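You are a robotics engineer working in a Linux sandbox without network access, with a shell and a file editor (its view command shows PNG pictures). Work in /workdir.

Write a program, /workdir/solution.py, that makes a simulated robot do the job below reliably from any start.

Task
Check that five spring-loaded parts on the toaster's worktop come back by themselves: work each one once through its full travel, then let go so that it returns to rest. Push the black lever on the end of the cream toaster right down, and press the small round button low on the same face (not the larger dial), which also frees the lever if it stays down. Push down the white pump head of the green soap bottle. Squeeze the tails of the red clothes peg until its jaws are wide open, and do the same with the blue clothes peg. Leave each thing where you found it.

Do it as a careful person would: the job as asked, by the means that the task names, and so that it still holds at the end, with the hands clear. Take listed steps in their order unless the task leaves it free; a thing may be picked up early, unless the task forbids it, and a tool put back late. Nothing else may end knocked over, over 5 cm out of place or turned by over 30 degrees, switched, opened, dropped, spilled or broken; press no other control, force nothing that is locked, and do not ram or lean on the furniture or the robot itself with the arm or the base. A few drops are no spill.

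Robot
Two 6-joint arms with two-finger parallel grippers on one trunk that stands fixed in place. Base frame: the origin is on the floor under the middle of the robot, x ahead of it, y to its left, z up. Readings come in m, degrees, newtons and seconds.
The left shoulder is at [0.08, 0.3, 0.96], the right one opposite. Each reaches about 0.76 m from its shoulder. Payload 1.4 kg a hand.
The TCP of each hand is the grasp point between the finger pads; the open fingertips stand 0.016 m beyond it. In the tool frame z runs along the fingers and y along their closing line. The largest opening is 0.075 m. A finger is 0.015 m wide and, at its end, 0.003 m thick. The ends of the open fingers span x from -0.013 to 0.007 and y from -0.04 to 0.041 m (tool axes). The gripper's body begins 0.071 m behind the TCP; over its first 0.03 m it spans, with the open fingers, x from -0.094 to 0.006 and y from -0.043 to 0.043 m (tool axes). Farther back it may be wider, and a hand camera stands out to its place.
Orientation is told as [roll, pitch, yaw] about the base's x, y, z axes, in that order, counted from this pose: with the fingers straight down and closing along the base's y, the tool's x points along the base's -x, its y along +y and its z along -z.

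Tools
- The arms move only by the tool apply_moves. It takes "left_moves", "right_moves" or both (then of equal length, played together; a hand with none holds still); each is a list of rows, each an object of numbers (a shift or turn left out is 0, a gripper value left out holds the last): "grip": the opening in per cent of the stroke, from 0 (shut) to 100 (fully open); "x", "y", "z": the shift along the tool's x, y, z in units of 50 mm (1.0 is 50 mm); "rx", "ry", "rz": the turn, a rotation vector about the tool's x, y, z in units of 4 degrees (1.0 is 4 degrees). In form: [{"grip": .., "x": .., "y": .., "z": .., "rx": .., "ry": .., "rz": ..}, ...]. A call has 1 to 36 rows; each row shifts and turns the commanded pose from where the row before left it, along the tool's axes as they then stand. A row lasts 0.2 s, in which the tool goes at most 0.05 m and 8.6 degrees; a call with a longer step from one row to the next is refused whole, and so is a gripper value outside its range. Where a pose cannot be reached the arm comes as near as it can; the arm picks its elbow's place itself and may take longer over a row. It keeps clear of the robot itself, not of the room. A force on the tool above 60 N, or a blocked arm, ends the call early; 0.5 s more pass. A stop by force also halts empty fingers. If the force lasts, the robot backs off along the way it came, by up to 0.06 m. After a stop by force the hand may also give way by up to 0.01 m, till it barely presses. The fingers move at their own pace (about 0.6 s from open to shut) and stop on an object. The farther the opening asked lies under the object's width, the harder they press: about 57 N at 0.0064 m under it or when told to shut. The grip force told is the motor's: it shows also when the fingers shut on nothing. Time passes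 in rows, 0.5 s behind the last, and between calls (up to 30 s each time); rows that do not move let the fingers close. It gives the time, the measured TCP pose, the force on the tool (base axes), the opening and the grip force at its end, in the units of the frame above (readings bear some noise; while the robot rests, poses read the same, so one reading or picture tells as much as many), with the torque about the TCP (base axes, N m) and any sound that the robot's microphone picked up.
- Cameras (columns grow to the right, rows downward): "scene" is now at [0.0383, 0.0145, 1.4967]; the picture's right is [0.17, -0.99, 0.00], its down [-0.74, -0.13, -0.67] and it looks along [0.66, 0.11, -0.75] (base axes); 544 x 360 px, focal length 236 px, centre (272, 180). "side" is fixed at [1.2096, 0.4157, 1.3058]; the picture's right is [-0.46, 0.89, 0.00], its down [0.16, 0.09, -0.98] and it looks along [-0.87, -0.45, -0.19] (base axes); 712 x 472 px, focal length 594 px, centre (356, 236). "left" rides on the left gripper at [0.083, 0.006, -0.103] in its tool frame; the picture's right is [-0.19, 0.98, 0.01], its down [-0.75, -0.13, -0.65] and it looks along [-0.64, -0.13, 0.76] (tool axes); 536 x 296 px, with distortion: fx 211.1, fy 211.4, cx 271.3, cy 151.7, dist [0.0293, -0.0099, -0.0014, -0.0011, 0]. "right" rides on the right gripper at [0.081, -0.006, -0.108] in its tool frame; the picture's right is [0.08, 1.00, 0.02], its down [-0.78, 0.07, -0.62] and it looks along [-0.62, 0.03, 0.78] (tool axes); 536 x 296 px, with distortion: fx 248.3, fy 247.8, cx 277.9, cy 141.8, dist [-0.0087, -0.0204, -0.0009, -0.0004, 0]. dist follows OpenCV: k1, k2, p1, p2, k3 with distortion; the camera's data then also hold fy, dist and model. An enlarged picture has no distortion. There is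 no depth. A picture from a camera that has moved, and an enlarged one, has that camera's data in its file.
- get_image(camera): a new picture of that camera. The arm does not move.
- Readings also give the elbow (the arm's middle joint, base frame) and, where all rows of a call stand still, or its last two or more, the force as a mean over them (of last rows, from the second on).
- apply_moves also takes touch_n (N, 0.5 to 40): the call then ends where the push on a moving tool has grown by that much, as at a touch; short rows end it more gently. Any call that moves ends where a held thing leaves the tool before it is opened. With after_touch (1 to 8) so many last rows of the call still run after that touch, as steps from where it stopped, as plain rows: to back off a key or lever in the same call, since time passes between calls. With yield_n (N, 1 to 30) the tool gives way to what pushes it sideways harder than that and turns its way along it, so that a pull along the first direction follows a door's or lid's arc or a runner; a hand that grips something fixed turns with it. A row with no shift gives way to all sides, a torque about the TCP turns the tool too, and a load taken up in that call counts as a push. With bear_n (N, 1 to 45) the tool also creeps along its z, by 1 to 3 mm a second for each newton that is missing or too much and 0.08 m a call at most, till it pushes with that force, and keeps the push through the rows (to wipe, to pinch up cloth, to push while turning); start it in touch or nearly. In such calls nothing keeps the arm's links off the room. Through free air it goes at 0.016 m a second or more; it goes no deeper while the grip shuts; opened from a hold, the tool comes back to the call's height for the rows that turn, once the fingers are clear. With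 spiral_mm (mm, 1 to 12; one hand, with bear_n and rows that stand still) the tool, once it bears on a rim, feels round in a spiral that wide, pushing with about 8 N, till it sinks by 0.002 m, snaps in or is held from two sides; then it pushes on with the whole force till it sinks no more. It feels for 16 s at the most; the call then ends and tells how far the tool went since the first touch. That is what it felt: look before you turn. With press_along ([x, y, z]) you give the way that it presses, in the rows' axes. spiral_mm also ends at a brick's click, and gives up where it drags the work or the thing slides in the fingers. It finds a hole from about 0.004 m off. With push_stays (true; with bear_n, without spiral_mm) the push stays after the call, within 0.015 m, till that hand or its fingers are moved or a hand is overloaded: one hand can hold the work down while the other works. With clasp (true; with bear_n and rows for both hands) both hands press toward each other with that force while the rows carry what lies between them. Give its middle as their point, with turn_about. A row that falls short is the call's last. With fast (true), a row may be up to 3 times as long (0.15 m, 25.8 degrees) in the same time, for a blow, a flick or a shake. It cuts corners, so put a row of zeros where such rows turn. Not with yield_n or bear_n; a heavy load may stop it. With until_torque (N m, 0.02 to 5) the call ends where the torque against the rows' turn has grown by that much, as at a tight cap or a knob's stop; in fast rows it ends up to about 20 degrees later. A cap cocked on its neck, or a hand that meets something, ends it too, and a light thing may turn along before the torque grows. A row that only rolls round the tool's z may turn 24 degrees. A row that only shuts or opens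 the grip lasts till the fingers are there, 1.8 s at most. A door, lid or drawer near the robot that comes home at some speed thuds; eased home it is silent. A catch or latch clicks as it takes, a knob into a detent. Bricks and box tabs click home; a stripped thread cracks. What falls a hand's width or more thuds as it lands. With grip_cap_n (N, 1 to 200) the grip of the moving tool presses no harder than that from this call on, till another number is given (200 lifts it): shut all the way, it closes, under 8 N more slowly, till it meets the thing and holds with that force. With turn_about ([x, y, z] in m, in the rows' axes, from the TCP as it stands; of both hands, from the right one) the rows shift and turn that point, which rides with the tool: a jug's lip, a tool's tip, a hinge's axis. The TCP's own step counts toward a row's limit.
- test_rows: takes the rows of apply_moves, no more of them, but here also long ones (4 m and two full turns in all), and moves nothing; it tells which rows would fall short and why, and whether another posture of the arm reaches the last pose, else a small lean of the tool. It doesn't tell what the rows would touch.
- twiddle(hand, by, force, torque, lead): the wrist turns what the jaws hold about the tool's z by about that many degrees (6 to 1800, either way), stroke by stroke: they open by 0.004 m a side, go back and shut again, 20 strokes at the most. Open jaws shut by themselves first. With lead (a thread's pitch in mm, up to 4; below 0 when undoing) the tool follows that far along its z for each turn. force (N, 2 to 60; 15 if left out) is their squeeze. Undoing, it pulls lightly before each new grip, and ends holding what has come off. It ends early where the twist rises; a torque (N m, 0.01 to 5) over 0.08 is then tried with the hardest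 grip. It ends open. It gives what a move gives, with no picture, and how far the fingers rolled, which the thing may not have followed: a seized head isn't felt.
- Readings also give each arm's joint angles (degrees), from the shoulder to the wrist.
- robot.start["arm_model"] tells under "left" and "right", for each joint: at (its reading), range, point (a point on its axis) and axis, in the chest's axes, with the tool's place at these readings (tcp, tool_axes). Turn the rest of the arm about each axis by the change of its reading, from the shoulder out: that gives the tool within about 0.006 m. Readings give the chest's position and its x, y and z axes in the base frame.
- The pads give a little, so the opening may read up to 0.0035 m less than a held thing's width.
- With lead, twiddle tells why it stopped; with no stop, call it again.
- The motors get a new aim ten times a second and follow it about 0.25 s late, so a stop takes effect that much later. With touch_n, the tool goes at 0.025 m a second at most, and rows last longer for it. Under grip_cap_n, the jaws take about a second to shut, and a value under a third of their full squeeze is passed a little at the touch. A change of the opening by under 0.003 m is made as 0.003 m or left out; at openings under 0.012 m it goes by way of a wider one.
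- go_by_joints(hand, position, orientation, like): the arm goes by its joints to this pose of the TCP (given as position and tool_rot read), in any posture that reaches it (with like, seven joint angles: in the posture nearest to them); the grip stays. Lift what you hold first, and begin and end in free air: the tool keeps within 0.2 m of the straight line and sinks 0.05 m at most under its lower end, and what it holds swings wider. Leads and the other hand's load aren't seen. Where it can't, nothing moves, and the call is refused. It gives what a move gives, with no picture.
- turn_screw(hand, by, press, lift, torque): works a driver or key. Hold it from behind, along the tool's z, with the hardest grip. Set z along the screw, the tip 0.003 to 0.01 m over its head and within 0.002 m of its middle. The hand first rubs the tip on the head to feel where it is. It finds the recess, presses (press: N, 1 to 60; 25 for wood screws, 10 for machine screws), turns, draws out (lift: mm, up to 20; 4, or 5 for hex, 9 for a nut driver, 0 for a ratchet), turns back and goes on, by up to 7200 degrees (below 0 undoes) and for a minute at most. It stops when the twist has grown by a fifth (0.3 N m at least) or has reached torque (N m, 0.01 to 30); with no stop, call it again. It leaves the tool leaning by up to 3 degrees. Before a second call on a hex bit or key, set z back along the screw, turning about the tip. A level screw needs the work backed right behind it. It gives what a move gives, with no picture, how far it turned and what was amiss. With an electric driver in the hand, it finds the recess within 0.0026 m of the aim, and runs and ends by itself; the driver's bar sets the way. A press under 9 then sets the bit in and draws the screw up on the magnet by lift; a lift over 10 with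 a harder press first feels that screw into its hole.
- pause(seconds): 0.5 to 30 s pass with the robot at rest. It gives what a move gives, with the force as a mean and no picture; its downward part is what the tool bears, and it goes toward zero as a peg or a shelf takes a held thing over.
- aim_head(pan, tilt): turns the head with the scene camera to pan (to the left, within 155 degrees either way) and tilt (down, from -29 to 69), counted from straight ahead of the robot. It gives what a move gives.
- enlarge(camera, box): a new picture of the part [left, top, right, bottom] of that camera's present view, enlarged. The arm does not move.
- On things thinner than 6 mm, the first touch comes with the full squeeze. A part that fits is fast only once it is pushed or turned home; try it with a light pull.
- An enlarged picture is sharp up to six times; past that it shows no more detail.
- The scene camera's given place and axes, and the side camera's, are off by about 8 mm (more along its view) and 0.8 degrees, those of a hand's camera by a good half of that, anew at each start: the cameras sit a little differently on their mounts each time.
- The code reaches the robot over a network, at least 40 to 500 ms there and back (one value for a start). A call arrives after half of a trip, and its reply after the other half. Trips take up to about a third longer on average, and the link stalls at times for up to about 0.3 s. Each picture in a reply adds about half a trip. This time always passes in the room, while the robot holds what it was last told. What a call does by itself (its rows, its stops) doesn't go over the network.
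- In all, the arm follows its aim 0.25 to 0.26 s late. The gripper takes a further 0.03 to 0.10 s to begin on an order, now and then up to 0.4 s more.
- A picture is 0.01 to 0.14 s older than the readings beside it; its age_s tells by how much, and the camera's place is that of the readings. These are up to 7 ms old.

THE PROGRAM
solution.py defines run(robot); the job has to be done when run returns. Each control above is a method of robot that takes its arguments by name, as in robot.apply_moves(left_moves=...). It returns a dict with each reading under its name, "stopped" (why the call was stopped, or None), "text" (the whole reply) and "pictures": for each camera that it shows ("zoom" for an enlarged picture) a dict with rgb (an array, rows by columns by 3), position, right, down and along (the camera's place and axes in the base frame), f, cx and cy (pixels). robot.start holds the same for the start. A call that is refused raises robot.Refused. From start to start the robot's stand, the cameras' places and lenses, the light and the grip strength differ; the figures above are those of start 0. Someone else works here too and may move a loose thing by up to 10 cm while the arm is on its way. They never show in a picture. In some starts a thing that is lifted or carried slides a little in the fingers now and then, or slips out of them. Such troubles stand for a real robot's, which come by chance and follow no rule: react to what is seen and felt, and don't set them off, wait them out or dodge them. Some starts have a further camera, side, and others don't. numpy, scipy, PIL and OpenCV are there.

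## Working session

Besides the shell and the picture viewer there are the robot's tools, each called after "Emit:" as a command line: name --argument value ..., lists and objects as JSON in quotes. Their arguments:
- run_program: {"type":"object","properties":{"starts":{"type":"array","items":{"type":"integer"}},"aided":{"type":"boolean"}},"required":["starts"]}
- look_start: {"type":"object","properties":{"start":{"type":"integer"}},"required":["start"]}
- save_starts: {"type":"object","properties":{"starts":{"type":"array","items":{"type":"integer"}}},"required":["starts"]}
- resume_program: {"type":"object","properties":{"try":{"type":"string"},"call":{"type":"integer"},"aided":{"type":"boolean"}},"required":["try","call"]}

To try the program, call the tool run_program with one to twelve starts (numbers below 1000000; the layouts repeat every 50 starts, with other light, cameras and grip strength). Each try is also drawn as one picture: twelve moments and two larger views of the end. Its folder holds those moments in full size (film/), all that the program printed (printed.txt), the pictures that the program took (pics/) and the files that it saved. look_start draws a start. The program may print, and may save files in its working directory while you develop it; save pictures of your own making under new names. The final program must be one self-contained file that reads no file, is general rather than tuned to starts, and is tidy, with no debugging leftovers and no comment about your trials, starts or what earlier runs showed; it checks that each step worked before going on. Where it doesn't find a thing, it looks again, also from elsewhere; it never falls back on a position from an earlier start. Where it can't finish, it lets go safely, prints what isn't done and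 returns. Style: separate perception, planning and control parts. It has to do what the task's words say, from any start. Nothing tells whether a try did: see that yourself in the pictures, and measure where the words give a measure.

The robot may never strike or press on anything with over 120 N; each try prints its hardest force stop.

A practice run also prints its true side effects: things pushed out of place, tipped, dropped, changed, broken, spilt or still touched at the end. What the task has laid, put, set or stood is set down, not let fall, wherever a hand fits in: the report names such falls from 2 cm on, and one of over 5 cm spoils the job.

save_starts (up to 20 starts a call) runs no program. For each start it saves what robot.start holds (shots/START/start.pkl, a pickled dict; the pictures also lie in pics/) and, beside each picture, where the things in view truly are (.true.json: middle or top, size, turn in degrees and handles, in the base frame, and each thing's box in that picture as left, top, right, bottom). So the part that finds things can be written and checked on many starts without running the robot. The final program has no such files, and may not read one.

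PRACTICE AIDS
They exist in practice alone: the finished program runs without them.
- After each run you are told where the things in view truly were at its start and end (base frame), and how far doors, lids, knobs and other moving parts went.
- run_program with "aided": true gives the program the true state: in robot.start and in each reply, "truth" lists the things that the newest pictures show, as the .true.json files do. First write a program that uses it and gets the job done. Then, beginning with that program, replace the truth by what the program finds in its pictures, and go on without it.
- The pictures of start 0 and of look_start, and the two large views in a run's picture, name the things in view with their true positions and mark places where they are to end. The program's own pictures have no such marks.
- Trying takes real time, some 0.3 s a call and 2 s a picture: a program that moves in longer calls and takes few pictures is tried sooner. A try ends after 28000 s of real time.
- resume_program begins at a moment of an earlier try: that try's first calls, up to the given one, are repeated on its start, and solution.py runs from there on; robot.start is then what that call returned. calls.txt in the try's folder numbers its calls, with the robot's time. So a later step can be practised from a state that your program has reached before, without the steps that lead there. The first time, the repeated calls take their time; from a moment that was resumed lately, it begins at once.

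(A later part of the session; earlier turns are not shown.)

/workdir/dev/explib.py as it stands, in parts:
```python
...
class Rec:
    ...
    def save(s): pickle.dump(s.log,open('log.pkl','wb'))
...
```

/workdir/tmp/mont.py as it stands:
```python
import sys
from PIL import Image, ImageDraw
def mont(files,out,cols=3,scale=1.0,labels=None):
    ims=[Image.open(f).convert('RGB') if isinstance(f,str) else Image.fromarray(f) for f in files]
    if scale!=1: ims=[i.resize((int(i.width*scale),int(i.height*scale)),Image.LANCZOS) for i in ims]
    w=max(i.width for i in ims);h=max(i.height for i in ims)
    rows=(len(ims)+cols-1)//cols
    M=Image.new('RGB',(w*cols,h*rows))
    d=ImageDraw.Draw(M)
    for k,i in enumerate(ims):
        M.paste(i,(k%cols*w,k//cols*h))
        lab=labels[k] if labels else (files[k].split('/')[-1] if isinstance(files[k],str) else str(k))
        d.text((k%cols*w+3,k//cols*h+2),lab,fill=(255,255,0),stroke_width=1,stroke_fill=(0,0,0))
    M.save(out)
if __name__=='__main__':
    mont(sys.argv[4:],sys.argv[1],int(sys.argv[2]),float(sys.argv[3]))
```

View /workdir/tmp/a.png

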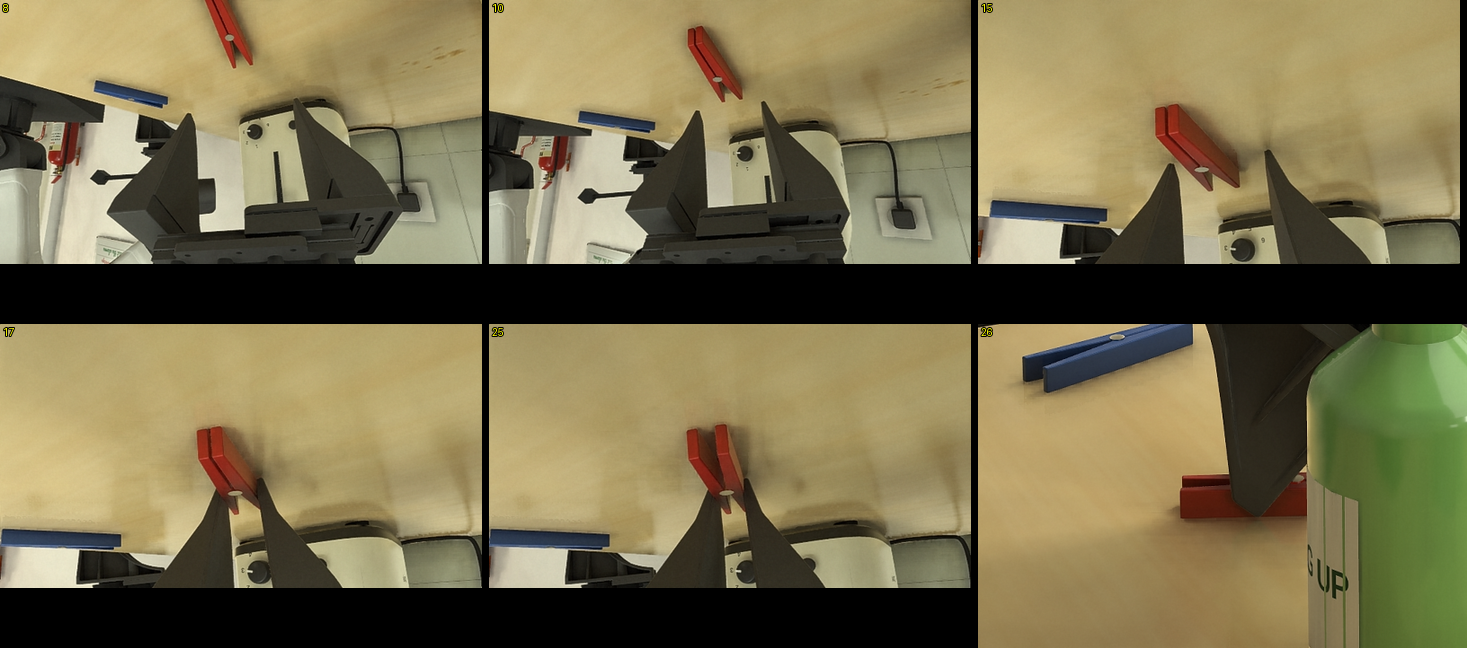

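```bash
cd /workdir; cat > tmp/rect.py <<'E'
import numpy as np, cv2, json, pickle
from PIL import Image
def load(f):
    c={k:(np.array(v) if isinstance(v,list) else v) for k,v in json.load(open(f+'.json')).items()}; c['rgb']=np.array(Image.open(f+'.png').convert('RGB')); return c
def proj(c,p):
    d=np.array(p)-c['position']; z=d@c['along']
    return np.stack([c['cx']+c['f']*(d@c['right'])/z, c['cy']+c['f']*(d@c['down'])/z],-1)
def rect(c,o,ex,ey,xr,yr,k,step=10,gain=1):
    xs=np.arange(xr[0],xr[1],1/k); ys=np.arange(yr[1],yr[0],-1/k)
    X,Y=np.meshgrid(xs,ys); P=np.array(o)+X[...,None]*1e-3*np.array(ex)+Y[...,None]*1e-3*np.array(ey)
    uv=proj(c,P).astype(np.float32)-0.5; im=cv2.remap(c['rgb'],uv[...,0],uv[...,1],cv2.INTER_CUBIC)
    im=(255*(im/255.)**(1/gain)).astype(np.uint8)
    g=im.copy()
    for x in range(-300,300,step):
        if xr[0]<x<xr[1]: u=int((x-xr[0])*k); g[:,u]=(0,255,255); cv2.putText(im,str(x),(u-8,10),0,.33,(255,255,255),1)
        if yr[0]<x<yr[1]: v=int((yr[1]-x)*k); g[v]=(0,255,255); cv2.putText(im,str(x),(0,v+3),0,.33,(255,255,255),1)
    return cv2.addWeighted(im,.75,g,.25,0)
def hit(c,uv,o,n):
    d=c['along']+(uv[0]-c['cx'])/c['f']*c['right']+(uv[1]-c['cy'])/c['f']*c['down']
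    return c['position']+d*((np.array(o)-c['position'])@n)/(d@n)
if __name__=='__main__':
    import sys; sys.path.insert(0,'tmp'); from mont import mont
    P='runs/002_start0/pics/'
    up=np.array([0,0,1.])
    c=load(P+'004_zoom'); o=hit(c,(211,169.5),[0,0,.92],up); print(o)
    h=np.radians(20-98); ex=np.array([np.cos(h),np.sin(h),0])
    a=rect(c,o,ex,np.cross(up,ex),(-45,45),(-22,18),7,5,1.3)
    n=np.array([-0.669,0.743,0]); l=np.array([.743,.669,0]); T=np.array([0.732,-0.269,0.91])
    c=load(P+'002_zoom'); b=T+0.139*n+0.031*l+0.038*up; c['position']=c['position']+b-hit(c,(241,235),b,c['along'])
    b1=rect(c,T+0.135*n,-l,up,(-90,90),(-5,200),2.6,10,1.4)
    c=load(P+'009_zoom'); c['position']=c['position']+b-hit(c,(138,307.5),b,c['along'])
    b2=rect(c,T,n,up,(100,180),(-5,200),2.6,10,1.6)
    B=np.array([.68,.15,.91]); d=B-c['position']; d[2]=0; d/=np.linalg.norm(d)
    b3=rect(c,B,np.cross(d,up),up,(-50,50),(-5,200),2.6)
    c=load(P+'003_zoom'); c['position']=c['position']+np.array([.563,-.02,.92])-o; d=B-c['position']; d[2]=0; d/=np.linalg.norm(d)
    b4=rect(c,B,np.cross(d,up),up,(-50,60),(-5,200),2.6)
    h=np.radians(-18-90); ex=np.array([np.cos(h),np.sin(h),0])
    a2=rect(c,B+.17*up,ex,np.cross(up,ex),(-30,60),(-20,16),7,5,.7)
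    A=np.vstack([a,a2]); Bm=np.hstack([b1,b2,b3,b4]); H=min(len(A),len(Bm))
    Image.fromarray(np.hstack([A[:H],Bm[:H]])).save('tmp/a.png')
E
python3 tmp/rect.py
```

```text
[ 0.55597424 -0.02496111  0.92      ]
```

View /workdir/tmp/a.png

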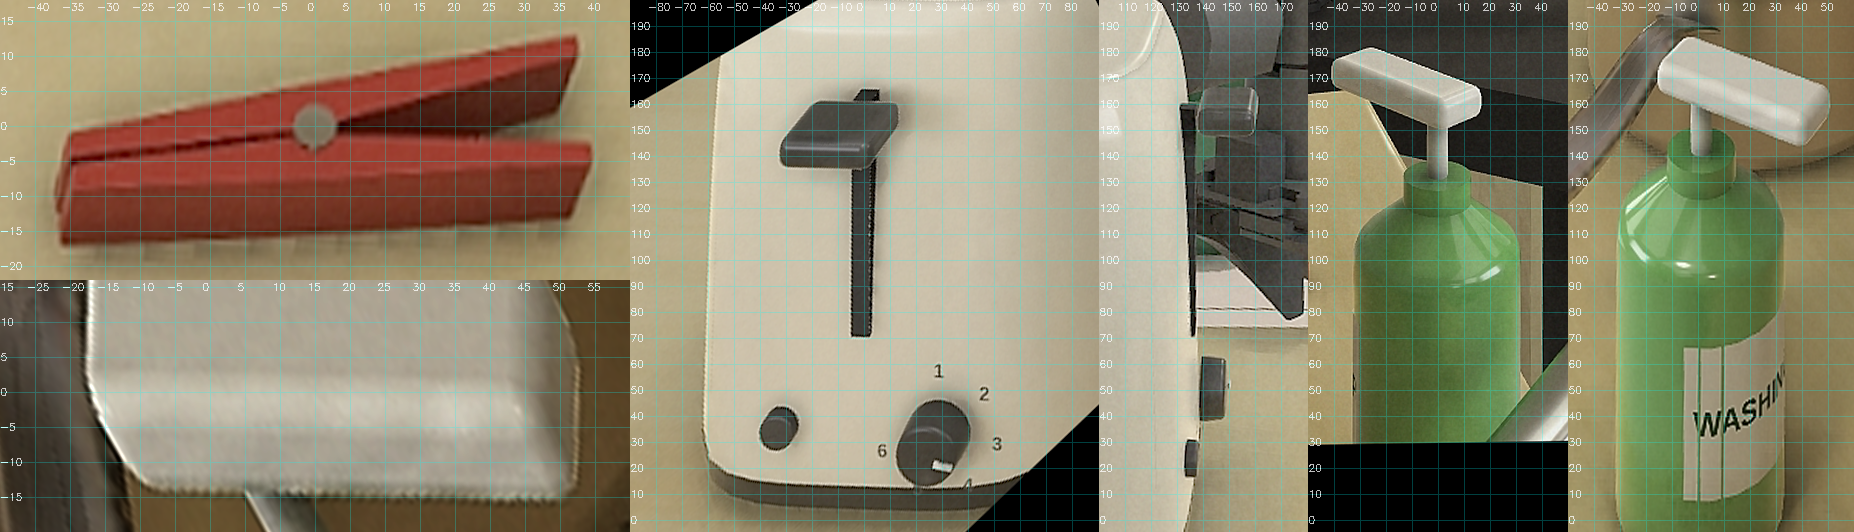

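```bash
cd /workdir; mkdir -p src; cat > src/a_shapes.py <<'E'
"""Works the toaster lever, its button, the soap pump and two clothes pegs once each.

The head camera finds each thing. The hand camera then fits the thing's shape, which also
tells how far the arm truly lies from its readings. The joints are soft, so a part is pressed
by aiming the joints past their place by just the angles that give the wanted force.

Parts: geometry, shapes, perception, planning, control, the job. Units: m, rad, N.
"""
import itertools

import cv2
import numpy as np
from scipy.spatial.transform import Rotation

# ------------------------------------------------------------------------------ geometry

DEG = np.pi / 180
X_AXIS, Y_AXIS, UP = np.eye(3)
FINGERS_DOWN = np.diag([-1.0, 1.0, -1.0])


class Setback(Exception):
    """A step did not work out; it may be tried again after a new look."""


def unit(vectors):
    return vectors / np.linalg.norm(vectors, axis=-1, keepdims=True)


def rotation(axis, angles):
    """Rotation matrices about one axis, for one angle or an array of them."""
    cross = np.cross(np.eye(3), axis)
    angles = np.asarray(angles, float)[..., None, None]
    return np.eye(3) + np.sin(angles) * cross + (1 - np.cos(angles)) * (cross @ cross)


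def rotation_vector(matrices):
    vectors = Rotation.from_matrix(matrices.reshape(-1, 3, 3)).as_rotvec()
    return vectors.reshape(matrices.shape[:-1])


def turned(matrices, vectors):
    return np.einsum("...ij,...j->...i", matrices, vectors)


def hand_axes(heading, lean, roll=0.0, tip_over=0.0):
    """Tool axes: fingers leaning from straight down toward a heading, tipped sideways, rolled."""
    return (rotation(UP, heading) @ rotation(X_AXIS, tip_over) @ rotation(-Y_AXIS, lean)
            @ FINGERS_DOWN @ rotation(UP, roll))


def grid(*values):
    """All combinations of the values, one in a row; for three pairs, the corners of a box."""
    return np.array(list(itertools.product(*values)), float)


def rounded_box(xs, ys, zs, radius):
    corners = grid(*[(low + radius, high - radius) for low, high in (xs, ys, zs)])
    ball = np.array([unit(d) for d in grid(*[(-1, 0, 1)] * 3) if d.any()])
    return (corners[:, None] + radius * ball).reshape(-1, 3)


def lathed(profile):
    """Points of a round solid about z, from (radius, height) pairs."""
    angles = np.arange(0, 360, 12) * DEG
    return np.array([(r * np.cos(a), r * np.sin(a), z) for r, z in profile for a in angles])


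def box_distance(points, corners):
    outside = np.maximum(corners.min(0) - points, points - corners.max(0))
    return np.linalg.norm(np.maximum(outside, 0), axis=-1) + np.minimum(outside.max(-1), 0)


# -------------------------------------------------------------------------------- shapes

PLACE, HEIGHT, YAW, SCALE, TRAVEL = slice(0, 3), 2, 3, 4, 5


class Thing:
    """A thing on the worktop. Its state is x, y, z, yaw, scale and its sprung part's travel."""

    def __init__(self, name, colour):
        self.name, self.colour = name, colour
        self.state = None

    def to_base(self, points, state=None):
        state = self.state if state is None else state
        return state[PLACE] + state[SCALE] * np.asarray(points) @ rotation(UP, state[YAW]).T

    def to_local(self, points):
        return (points - self.state[PLACE]) @ rotation(UP, self.state[YAW]) / self.state[SCALE]

    def forward(self):
        return rotation(UP, self.state[YAW])[:, 0]

    def solids(self, state=None):
        """The convex pieces that show the thing's colour, as points in the base frame."""
        state = self.state if state is None else state
        return [self.to_base(piece, state) for piece in self.pieces(state[TRAVEL])]

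    def distance(self, points):
        local = self.to_local(points)
        return np.min([box_distance(local, block) for block in self.blocks()], axis=0)

    def blocks(self):
        return self.pieces(self.state[TRAVEL])

    def pieces(self, travel):
        raise NotImplementedError


class Toaster(Thing):
    """Origin on the worktop under the middle of the end face; x points into the toaster."""

    STROKE = 0.076
    BODY = grid((0, 0.27), (-0.085, 0.085), (0, 0.19))
    SLOT = grid((-0.001, 0), (-0.004, 0.004), (0.072, 0.165))
    LEVER = rounded_box((-0.025, -0.002), (-0.018, 0.018), (0.1565, 0.1695), 0.004)
    BUTTON = lathed([(0.0065, -0.005), (0.0065, 0)])[:, ::-1] + (0, 0.03, 0.038)
    DIAL = lathed([(0.0115, -0.012), (0.012, 0)])[:, ::-1] + (0, -0.03, 0.038)
    LEVER_TOP = np.array([-0.014, 0, 0.1695])
    BUTTON_FACE = np.array([-0.005, 0.03, 0.038])
    BLOB_MIDDLES = (BUTTON.mean(0), DIAL.mean(0))
    BLOB_AREA = (0.5e-4, 10e-4)
    YAWS = np.arange(-100, 61, 8) * DEG

    def pieces(self, travel):
        return [self.SLOT, self.LEVER - travel * UP, self.BUTTON, self.DIAL]

    def blocks(self):
        return super().blocks() + [self.BODY]


class Bottle(Thing):
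    """Origin under the middle of the bottle; x points along the spout."""

    STROKE = 0.016
    RADIUS, TOP = 0.032, 0.135
    BODY = lathed([(0.029, 0), (RADIUS, 0.004), (RADIUS, 0.102), (0.029, 0.109), (0.013, 0.123)])
    COLLAR = lathed([(0.013, 0.12), (0.013, TOP)])
    HEAD = rounded_box((-0.013, 0.049), (-0.011, 0.011), (0.158, 0.17), 0.004)
    HEAD_TOP = np.array([0, 0, 0.17])
    BLOB_MIDDLES = (np.array([0, 0, 0.07]),)
    BLOB_AREA = (15e-4, 120e-4)
    YAWS = (0.0,)

    def pieces(self, travel):
        return [self.BODY, self.COLLAR]

    def distance(self, points):
        local = self.to_local(points)
        section = np.stack([np.hypot(local[..., 0], local[..., 1]), local[..., 2]], axis=-1)
        body = box_distance(section, grid((-self.RADIUS, self.RADIUS), (0, self.TOP)))
        return np.minimum(body, box_distance(local, self.HEAD))


class Peg(Thing):
    """Origin under the pivot; x points to the tails."""

    STROKE = 16 * DEG
    TAIL, TAIL_WIDTH, THICKNESS = 0.038, 0.018, 0.01
    HALF = np.array([(x, y, z) for z in (0, 0.01) for x, y in [
        (-0.034, 0), (-0.034, 0.0041), (0.038, 0.009), (0.038, 0.0068), (0, 0.0013)]])
    BLOB_MIDDLES = (np.array([0.003, 0, 0.005]),)
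    BLOB_AREA = (2e-4, 20e-4)
    YAWS = np.arange(0, 360, 10) * DEG

    def pieces(self, travel):
        half = self.HALF @ rotation(UP, travel / 2)
        return [half, half * (1, -1, 1)]


# The gripper in its tool frame; y of a finger counts from its pad.
FINGER_END = np.vstack([grid((-0.005, 0.005), (0, 0.002), [0.016]),
                        grid((-0.026, 0.0055), (0.001, 0.009), [-0.015])])
FINGER_ROOT = np.vstack([FINGER_END[4:], grid((-0.094, 0.006), (0, 0.028), [-0.058, -0.07])])
GRIPPER_BODY = grid((-0.094, 0.006), (-0.045, 0.045), (-0.087, -0.066))


def both_fingers(points, gap):
    outer = points + (0, gap / 2, 0)
    return [outer, outer * (1, -1, 1)]


E
cat > src/b_percept.py <<'E'
# ---------------------------------------------------------------------------- perception

class View:
    """A picture with its pinhole camera."""

    def __init__(self, picture):
        self.rgb = np.asarray(picture["rgb"], np.float32)
        self.size = np.array(self.rgb.shape[1::-1])
        self.origin = np.array(picture["position"], float)
        self.axes = np.column_stack([picture[key] for key in ("right", "down", "along")])
        self.focal = picture["f"]
        self.centre = np.array([picture["cx"], picture["cy"]]) - 0.5

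    def project(self, points, camera=None):
        """Pixels of points; camera is (origin, axes) where it differs from the picture's data."""
        origin, axes = camera or (self.origin, self.axes)
        seen = (points - origin) @ axes
        return self.centre + self.focal * seen[..., :2] / np.maximum(seen[..., 2:], 0.01)

    def on_level(self, pixel, height):
        ray = self.axes @ np.append((pixel - self.centre) / self.focal, 1)
        return self.origin + ray * (height - self.origin[2]) / min(ray[2], -1e-3)

    def box_round(self, pixels, margin):
        """A box in the picture's own proportions that holds the pixels, for an enlargement."""
        low = np.clip(pixels.min(0) - margin, 0, self.size)
        high = np.clip(pixels.max(0) + margin, 0, self.size)
        half = self.size / 2 * np.clip(((high - low) / self.size).max(), 1 / 6, 1)
        middle = np.clip((low + high) / 2, half, self.size - half)
        return [int(round(v)) for v in np.concatenate([middle - half, middle + half])]

    def tone(self, colour):
        """How much each pixel is of that colour, from 0 to about 1, whatever the light."""
        rgb = cv2.GaussianBlur(self.rgb, (0, 0), 0.7)
        red, green, blue = np.moveaxis(rgb, -1, 0)
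        bright = rgb.max(-1)
        if colour == "black":
            around = cv2.morphologyEx(bright, cv2.MORPH_CLOSE, np.ones((121, 121), np.uint8))
            return np.clip(1.3 - 1.7 * bright / (around + 1), 0, 1)
        if colour == "white":
            return rgb.min(-1) / (np.percentile(bright, 90) + 1)
        excess = {"red": 2.5 * (red - 1.4 * np.maximum(green, blue)),
                  "green": 3.5 * (green - 1.08 * np.maximum(red, blue)),
                  "blue": 2.0 * (blue - np.maximum(red, 0.8 * green))}[colour]
        return np.clip(excess / (bright + 10), 0, 1)


def paint(size, shapes):
    """A mask of the convex hulls of sets of pixels."""
    mask = np.zeros(tuple(size[::-1]), np.uint8)
    for pixels in shapes:
        hull = cv2.convexHull(np.round(pixels * 8).astype(np.int32))
        cv2.fillConvexPoly(mask, hull, 1, shift=3)
    return mask


def sample(image, pixels):
    pixels = np.asarray(pixels, np.float32)
    return cv2.remap(image, pixels[..., 0], pixels[..., 1], cv2.INTER_LINEAR,
                     borderMode=cv2.BORDER_REPLICATE)


def best_shift(tone, shapes, reach):
    """How well the shapes match the tone when shifted by up to reach pixels, and that shift."""
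    pixels, size = np.vstack(shapes), np.array(tone.shape[::-1])
    low = np.clip(pixels.min(0) - 6, 0, size).astype(int)
    high = np.clip(pixels.max(0) + 7, 0, size).astype(int)
    if (high - low).min() < 10:
        return 0.0, np.zeros(2)
    pattern = paint(high - low, [shape - low for shape in shapes]).astype(np.float32)
    pattern = cv2.GaussianBlur(pattern, (0, 0), 1 + reach / 40)
    window = cv2.getRectSubPix(tone, tuple(map(int, high - low + 2 * reach)),
                               tuple(map(float, (low + high - 1) / 2)))
    _, score, _, corner = cv2.minMaxLoc(cv2.matchTemplate(window, pattern, cv2.TM_CCOEFF_NORMED))
    return score, np.array(corner, float) - reach


def outline(shapes, hidden):
    """Points along the visible outline of overlapping convex shapes.

    Gives the matrix that makes these points from the shapes' stacked pixels, and their normals.
    """
    pixels, size = np.vstack(shapes), np.array(hidden.shape[::-1])
    firsts = np.cumsum([0] + [len(shape) for shape in shapes])
    blends, normals = [], []
    for first, shape in zip(firsts, shapes):
        corners = first + cv2.convexHull(shape.astype(np.float32), returnPoints=False).ravel()
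        following = np.roll(corners, -1)
        sides = pixels[following] - pixels[corners]
        ends = np.cumsum(np.append(0, np.linalg.norm(sides, axis=1)))
        along = np.arange(0.5, ends[-1], max(2.5, ends[-1] / 300))
        share, side = np.modf(np.interp(along, ends, np.arange(len(ends))))
        side, rows = side.astype(int), np.arange(len(along))
        blend = np.zeros((len(along), len(pixels)))
        blend[rows, corners[side]] = 1 - share
        blend[rows, following[side]] = share
        blends.append(blend)
        normals.append(unit(sides[side])[:, ::-1] * (1, -1))
    blend, normals = np.vstack(blends), np.vstack(normals)
    beside = np.round(blend @ pixels + 2.5 * normals).astype(int)
    keep = ((beside > 5) & (beside < size - 6)).all(1)
    covered = paint(size, shapes) | hidden
    keep[keep] = covered[beside[keep, 1], beside[keep, 0]] == 0
    return blend[keep], normals[keep]


def nearest_edges(tone, points, normals, reach):
    """How far along each normal the tone falls most steeply, and whether it clearly does."""
    steps = np.arange(-reach - 1.5, reach + 1.6, 0.5)
    profiles = sample(tone, points[:, None] + steps[:, None] * normals[:, None])
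    falls, steps = profiles[:, :-4] - profiles[:, 4:], steps[2:-2]
    best = 1 + (falls * np.exp(-0.7 * (steps / reach) ** 2))[:, 1:-1].argmax(1)
    before, peak, after = (falls[np.arange(len(best)), best + k] for k in (-1, 0, 1))
    fraction = np.clip((after - before) / np.maximum(4 * peak - 2 * (before + after), 1e-6), -1, 1)
    return steps[best] + 0.5 * fraction, peak > 0.1


def fit_outline(tone, draw, guess, spread, reach, hidden=None):
    """Adjusts numbers till the shapes that draw(numbers) gives lie on the edges of the tone.

    spread tells how far each number may well be from the guess, reach how many pixels the
    shapes may be off. Gives the numbers and the share of the outline that met an edge.
    """
    hidden = np.zeros(tone.shape, np.uint8) if hidden is None else hidden
    _, shift = best_shift(np.where(hidden, np.float32(0), tone), draw(guess), reach)
    free = np.diag(spread)[np.asarray(spread) > 0]
    change, met = np.zeros(len(free)), 0.0
    for search in np.geomspace(max(4.0, reach / 5), 2.5, 8):
        numbers = guess + change @ free
        shapes = draw(numbers)
        blend, normals = outline([shape + shift for shape in shapes], hidden)
        if len(normals) < 25:
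            return numbers, 0.0
        points = blend @ np.vstack(shapes)
        misses, clear = nearest_edges(tone, points + shift, normals, search)
        met = np.mean(clear & (np.abs(misses) < 2))
        weights = clear / (1 + (3 * misses / search) ** 2) * min(1.0, 100 / len(misses))
        slopes = np.array([((blend @ np.vstack(draw(numbers + 0.01 * way)) - points) * normals)
                           .sum(1) / 0.01 for way in free])
        change += np.linalg.solve(slopes * weights @ slopes.T + np.eye(len(free)),
                                  slopes * weights @ (misses + normals @ shift) - change)
        shift = np.zeros(2)
    return guess + change @ free, met


def fit_in_view(view, thing, guess, spread, reach):
    def draw(state):
        return [view.project(solid) for solid in thing.solids(state)]
    return fit_outline(view.tone(thing.colour), draw, guess, spread, reach)


def likely_states(view, thing, worktop):
    """States that put the thing on blobs of its colour within the arms' reach, the best first."""
    tone = view.tone(thing.colour)
    travels = {0.0} if thing.state is None else {0.0, round(thing.state[TRAVEL], 2)}
    _, _, stats, middles = cv2.connectedComponentsWithStats((tone > 0.4).astype(np.uint8))
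    found = []
    for area, pixel in zip(stats[1:, cv2.CC_STAT_AREA], middles[1:]):
        tried = []
        for middle in thing.BLOB_MIDDLES:
            spot = view.on_level(pixel, worktop + middle[2])
            pixel_size = (spot - view.origin) @ view.axes[:, 2] / view.focal
            if np.hypot(*spot[:2]) > 0.9 or not (
                    thing.BLOB_AREA[0] < area * pixel_size ** 2 < thing.BLOB_AREA[1]):
                continue
            for yaw, travel in itertools.product(thing.YAWS, travels):
                state = np.append(spot - rotation(UP, yaw) @ middle, (yaw, 1, travel))
                shapes = [view.project(solid) for solid in thing.solids(state)]
                tried.append((best_shift(tone, shapes, 2 + int(area ** 0.5 / 5))[0], state))
        found += sorted(tried, key=lambda pair: -pair[0])[:2]
    return [state for score, state in sorted(found, key=lambda pair: -pair[0])[:6] if score > 0.3]


def spout_yaw(view, bottle):
    """The bottle's yaw, from the way that its white head points."""
    tone, nothing = view.tone("white"), np.zeros(tuple(view.size[::-1]), np.uint8)

    def contrast(yaw):
        pixels = view.project(bottle.state[PLACE] + bottle.HEAD @ rotation(UP, yaw).T)
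        blend, normals = outline([pixels], nothing)
        if not len(normals):
            return -1.0
        inside, outside = sample(tone, [blend @ pixels + step * normals for step in (-4, 4)])
        return np.clip(inside - outside, -0.2, 0.2).mean()
    return max(np.arange(0, 360, 6) * DEG, key=contrast)


def fit_mount(view, mount, gap):
    """The hand camera's true place on the tool, from the fingertips that it sees."""
    origin, axes = mount
    roots = [view.project(root[root[:, 0] > 0], mount) for root in both_fingers(FINGER_ROOT, gap)]
    hidden = cv2.dilate(paint(view.size, roots), np.ones((41, 121), np.uint8))

    def draw(place):
        return [view.project(end, (place, axes)) for end in both_fingers(FINGER_END, gap)]
    place, met = fit_outline(view.tone("black"), draw, origin, [0.005] * 3, 35, hidden)
    return (place, axes), met


def gripper_mask(view, mount, gap):
    pieces = both_fingers(FINGER_END, gap) + both_fingers(FINGER_ROOT, gap) + [GRIPPER_BODY]
    mask = paint(view.size, [view.project(piece, mount) for piece in pieces])
    return cv2.dilate(mask, np.ones((2 * int(view.focal / 100) + 3,) * 2, np.uint8))


E
cat > dev/common.py <<'E'
import sys,glob,pickle,json
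sys.path.insert(0,'/workdir/tmp')
from mont import mont
exec(compile(''.join(open(f).read() for f in sorted(glob.glob('/workdir/src/*.py'))),'solution.py','exec'))
np.set_printoptions(precision=3,suppress=True,linewidth=200)
def getlog(n): return pickle.load(open(glob.glob(f'/workdir/runs/{n:03d}_*')[0]+'/log.pkl','rb'))
def overlay(view,shapes,hidden=None,img=None):
    im=np.ascontiguousarray((view.rgb if img is None else img).astype(np.uint8))
    b,n=outline(shapes,np.zeros(im.shape[:2],np.uint8) if hidden is None else hidden)
    for u,v in np.round(b@np.vstack(shapes)).astype(int): im[v,u]=(0,255,255)
    if hidden is not None: cv2.drawContours(im,cv2.findContours(hidden,cv2.RETR_LIST,cv2.CHAIN_APPROX_NONE)[0],-1,(255,0,255),1)
    return im
def raxes(r,s): return Rotation.from_euler('xyz',r[s+'_tool_rot'],degrees=True).as_matrix()@FINGERS_DOWN
def shot_truth(i):
    T={}
    for f in glob.glob(f'/workdir/shots/{i}/pics/*.true.json'):
        for t in json.load(open(f))['things']: T[(t['name'],tuple(t['centre']))]=t
    return list(T.values())
def true_states(L):
    N={t['name']:t for t in L}; S={}
    if 'toaster' in N:
        t=N['toaster']; y=(t['yaw']+90)*DEG
        S['toaster']=np.r_[np.array(t['centre'][:2])-0.135*np.array([np.cos(y),np.sin(y)]),t['foot_top_z'][0],y,1,N['toaster lever']['now'] if 'toaster lever' in N else 0]
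    if 'washing-up liquid pump' in N:
        t=N['washing-up liquid pump']; S['soap bottle']=np.r_[t['centre'][:2],t['foot_top_z'][0],(t['yaw']-90)*DEG,1,0]
    for nm,j in(('red peg','seventh clothes peg jaw'),('blue peg','ninth clothes peg jaw')):
        if j in N:
            c=[t for t in L if t['name']=='clothes peg' and np.linalg.norm(np.array(t['centre'])-N[j]['pivot'])<0.015]
            if c: S[nm]=np.r_[N[j]['pivot'],(c[0]['yaw']-90)*DEG,c[0]['size'][1]/0.072,N[j]['now']*DEG]
    return S
def sdiff(a,b):
    d=a-b; d[3]=(d[3]+np.pi)%(2*np.pi)-np.pi
    return (d*[1e3,1e3,1e3,1/DEG,100,1e3]).round(1)
SHOTS=sorted(int(p.split('/')[-1]) for p in glob.glob('/workdir/shots/*'))
E
cat > dev/fingers.py <<'E'
exec(open('/workdir/dev/common.py').read())
D=[]
for i in SHOTS:
    d=pickle.load(open(f'shots/{i}/start.pkl','rb'))
    for s in('left','right'):
        p=dict(d['pictures'][s]); K=np.array([[p['f'],0,p['cx']-.5],[0,p['fy'],p['cy']-.5],[0,0,1]])
        R=raxes(d,s); v=View(p); mount=(R.T@(v.origin-d[s+'_position']),R.T@v.axes)
        c=v.project(np.array([0,0,0.005]),mount)-v.centre; f=500; c=np.array([268,148])-c*f/p['f']
        K2=np.array([[f,0,c[0]],[0,f,c[1]],[0,0,1]])
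        m=cv2.initUndistortRectifyMap(K,np.array(p['dist']),None,K2,(536,296),cv2.CV_32FC1)
        p.update(rgb=cv2.remap(p['rgb'],*m,cv2.INTER_CUBIC),f=f,cx=c[0]+.5,cy=c[1]+.5)
        D.append((i,s,View(p),mount,d[s+'_finger_gap']))
if __name__=='__main__':
  ims=[];E=[]
  for i,s,v,mount,gap in D:
    m,met=fit_mount(v,mount,gap); E.append(np.r_[(m[0]-mount[0])*1e3,met])
    ims.append(overlay(v,[v.project(e,m) for e in both_fingers(FINGER_END,gap)],img=255*(v.rgb/255)**.6))
    cv2.drawContours(ims[-1],cv2.findContours(gripper_mask(v,m,gap),cv2.RETR_LIST,cv2.CHAIN_APPROX_NONE)[0],-1,(255,0,255),1)
  E=np.array(E); print(E[::2].mean(0),E[1::2].mean(0),E.std(0),np.sort(E[:,3])[:8])
  mont(ims[:2]+[ims[E[:,3].argmin()]],'tmp/a.png',3)
E
python3 dev/fingers.py
```

```text
[-3.247  0.297 -1.259  0.554] [-1.534  0.995  2.127  0.877] [3.95  2.403 4.965 0.289] [0.103 0.12  0.123 0.138 0.158 0.158 0.187 0.192]
```

View /workdir/tmp/a.png

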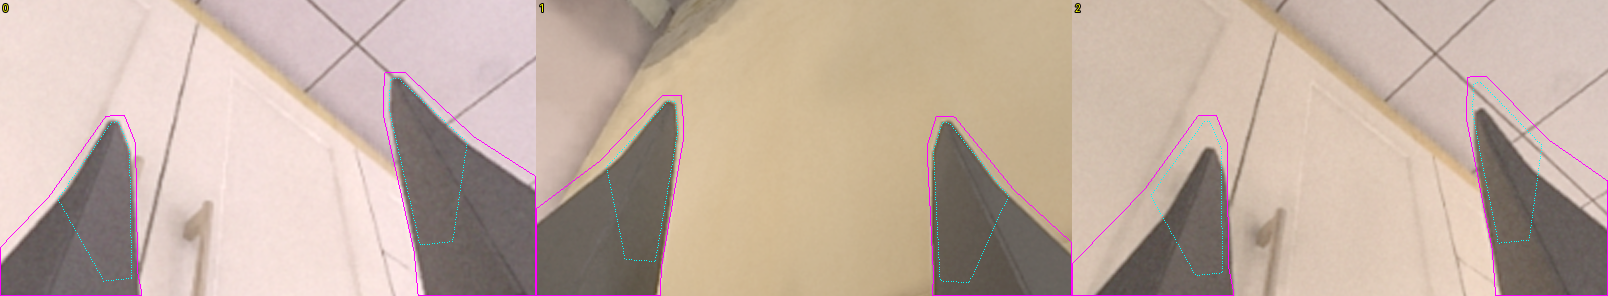

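```bash
cd /workdir; python3 - <<'E'
s=open('src/b_percept.py').read()
a=s.index('def fit_mount'); b=s.index('def gripper_mask')
s=s[:a]+'''def fit_mount(view, mount, gap):
    """The hand camera's true place on the tool, from the fingertips that it sees."""
    origin, axes = mount
    tone, ends = view.tone("black"), both_fingers(FINGER_END, gap)

    def draw(place):
        return [view.project(end, (place, axes)) for end in ends]
    roots = [view.project(root, mount) for root in both_fingers(FINGER_ROOT, gap)]
    _, shift = best_shift(tone, draw(origin) + roots, 60)
    origin = origin - axes[:, :2] @ shift * (-origin @ axes[:, 2]) / view.focal
    hidden = cv2.dilate(paint(view.size, [root + shift for root in roots]), np.ones((9, 9)))
    place, met = fit_outline(tone, draw, origin, [0.005] * 3, 0, 8, hidden)
    return (place, axes), met


'''+s[b:]
s=s.replace('''def fit_outline(tone, draw, guess, spread, reach, hidden=None):''','''def fit_outline(tone, draw, guess, spread, reach, slack, hidden=None):''')
s=s.replace('''reach how many pixels the
    shapes may be off. Gives the numbers and the share of the outline that met an edge.''','''reach by how many pixels the
    shapes may be off as a whole, and slack by how many more each edge may be off.
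    Gives the numbers and the share of the outline that met an edge.''')
s=s.replace('np.geomspace(max(4.0, reach / 5), 2.5, 8)','np.geomspace(slack, 2.5, 8)')
s=s.replace('draw, guess, spread, reach)\n','draw, guess, spread, reach, 4 + reach / 8)\n')
s=s.replace('''            return np.clip(1.3 - 1.7 * bright / (around + 1), 0, 1)''','''            around = np.maximum(around, 0.7 * np.percentile(bright, 80))
            return np.clip(1.3 - 1.6 * bright / (around + 1), 0, 1)''')
open('src/b_percept.py','w').write(s)
E
cat >> dev/common.py <<'E'
_fit=fit_outline
CALLS=[]
def fit_outline(tone,draw,guess,spread,reach,slack,hidden=None):
    r=_fit(tone,draw,guess,spread,reach,slack,hidden); CALLS[:]=[(tone,draw,guess,spread,hidden,r)]; return r
def refine(cases,p0,sig,setshape,iters=4,minmet=0.5):
    p=np.array(p0,float); p0=p.copy(); sig=np.array(sig,float)*np.ones(len(p))
    for it in range(iters):
        H=np.eye(len(p)); g=-(p-p0)/sig; rms=[]; mets=[]
        for c in cases:
            setshape(p); c(); tone,draw,guess,spread,hidden,(x,met)=CALLS[0]; mets.append(met)
            if met<minmet: continue
            hidden=np.zeros(tone.shape,np.uint8) if hidden is None else hidden
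            sh=draw(x); b,n=outline(sh,hidden); pts=b@np.vstack(sh); m,cl=nearest_edges(tone,pts,n,4)
            w=cl/(1+m**2)*min(1,100/len(m)); rms.append(np.median(abs(m[cl])))
            spread=np.asarray(spread); free=np.diag(spread)[spread>0]; ch=(x-guess)[spread>0]/spread[spread>0]
            A=np.array([((b@np.vstack(draw(x+.01*f))-pts)*n).sum(1)/.01 for f in free])
            B=[]
            for f in np.diag(sig):
                setshape(p+.01*f); B.append(((b@np.vstack(draw(x))-pts)*n).sum(1)/.01)
            B=np.array(B); Ai=np.linalg.inv(A*w@A.T+np.eye(len(A))); C=B*w@A.T
            H+=B*w@B.T-C@Ai@C.T; g+=B*w@m-C@Ai@(A*w@m-ch)
        p=p+np.linalg.solve(H,g)*sig
        print(it,len(rms),'/',len(cases),'med miss',round(np.mean(rms),2),'met',round(np.mean(mets),2),p.round(1))
    print('sd',(np.sqrt(np.diag(np.linalg.inv(H)))*sig).round(1)); setshape(p); return p
E
cat > dev/fingers2.py <<'E'
__name__='x'; exec(open('dev/fingers.py').read())
def setshape(p):
    global FINGER_END,FINGER_ROOT
    p=p*1e-3
    FINGER_END=np.vstack([grid((p[0],p[1]),(p[2],p[3]),[0.016]),grid((p[4],p[5]),(p[6],p[7]),[-0.015])])
    FINGER_ROOT=np.vstack([FINGER_END[4:],FINGER_ROOT[4:]])
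refine([lambda d=d:fit_mount(*d[2:]) for d in D],[-5,5,0,2,-26,5.5,1,9],[1,1,.5,1,1,1,1,1],setshape,minmet=.3)
E=[];ims=[]
for i,s,v,mount,gap in D:
    m,met=fit_mount(v,mount,gap); E.append(np.r_[(m[0]-mount[0])@mount[1]*1e3,met])
    ims.append(overlay(v,[v.project(e,m) for e in both_fingers(FINGER_END,gap)],CALLS[0][4],img=255*(v.rgb/255)**.6))
E=np.array(E); print(E[::2].mean(0),E[1::2].mean(0),E.std(0),np.sort(E[:,3])[:8])
mont([ims[k] for k in E[:,3].argsort()[:3]],'tmp/a.png',3)
E
python3 dev/fingers2.py
```

```text
0 60 / 60 med miss 1.6 met 0.61 [ -5.    5.    0.    2.  -26.    5.5   1.    9. ]
1 60 / 60 med miss 1.6 met 0.61 [ -5.    5.    0.    2.  -26.    5.5   1.    9. ]
2 60 / 60 med miss 1.6 met 0.61 [ -5.    5.    0.    2.  -26.    5.5   1.    9. ]
3 60 / 60 med miss 1.6 met 0.61 [ -5.    5.    0.    2.  -26.    5.5   1.    9. ]
sd [1.  1.  0.5 1.  1.  1.  1.  1. ]
[ 0.035 -0.153 -2.431  0.61 ] [ 0.809  1.15  -0.719  0.604] [2.253 2.488 4.979 0.073] [0.461 0.476 0.505 0.516 0.519 0.527 0.527 0.529]
```

View /workdir/tmp/a.png

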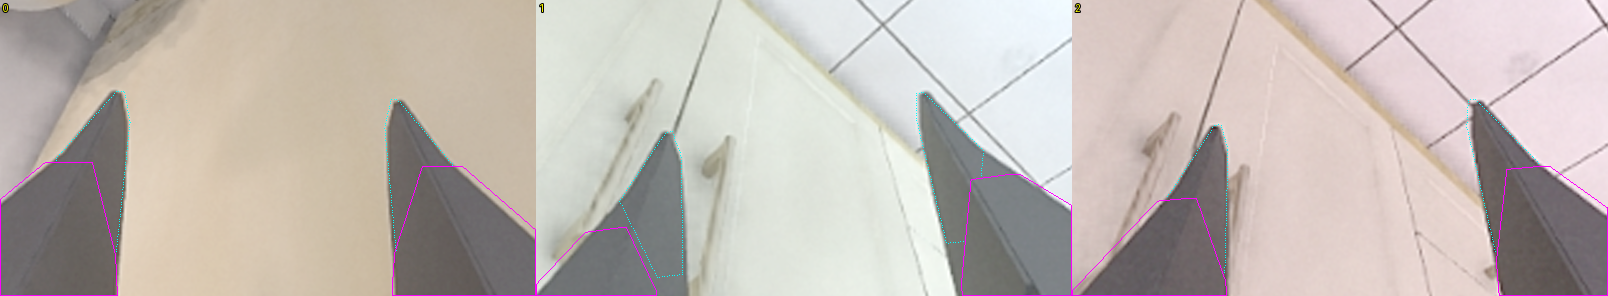

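```bash
cd /workdir; python3 - <<'E'
s=open('src/b_percept.py').read()
a=s.index('def fit_mount'); b=s.index('def gripper_mask')
s=s[:a]+'''def fit_mount(view, mount, gap):
    """The hand camera's true place on the tool, from the fingertips that it sees."""
    (origin, axes), tone = mount, view.tone("black")

    def draw(place, piece=None):
        fingers = both_fingers(FINGER_END if piece is None else piece, gap)
        return [view.project(finger, (place, axes)) for finger in fingers]
    _, shift = best_shift(tone, draw(origin) + draw(origin, FINGER_ROOT), 60)
    origin = origin - axes[:, :2] @ shift * (-origin @ axes[:, 2]) / view.focal
    for slack in (14, 6, 3):
        hidden = cv2.dilate(paint(view.size, draw(origin, FINGER_ROOT)), np.ones((11, 11)))
        origin, met = fit_outline(tone, draw, origin, [0.005] * 3, 0, slack, hidden)
    return (origin, axes), met


'''+s[b:]
open('src/b_percept.py','w').write(s)
E
sed -i 's/\[-0.015\]/[-0.01]/; s/\[-5,5,0,2,-26,5.5,1,9\]/[-5,5,0,2,-22,5.5,1,8]/' dev/fingers2.py; python3 dev/fingers2.py
```

```text
0 60 / 60 med miss 1.57 met 0.62 [ -4.8   5.6   0.3   3.  -24.8   6.3   0.2   7.3]
1 60 / 60 med miss 0.38 met 0.98 [ -4.7   6.4   0.3   3.  -26.3   6.9   0.4   7.3]
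2 60 / 60 med miss 0.29 met 0.99 [ -4.5   6.8   0.2   2.9 -26.4   7.2   0.4   7.3]
3 60 / 60 med miss 0.29 met 0.99 [ -4.5   7.    0.2   2.8 -26.4   7.3   0.4   7.2]
sd [0.4 0.4 0.2 0.2 0.5 0.4 0.2 0.2]
[-0.111 -2.609 -0.643  0.988] [ 0.992 -1.343  1.051  0.994] [2.271 2.441 5.312 0.013] [0.929 0.944 0.975 0.976 0.976 0.977 0.977 0.977]
```

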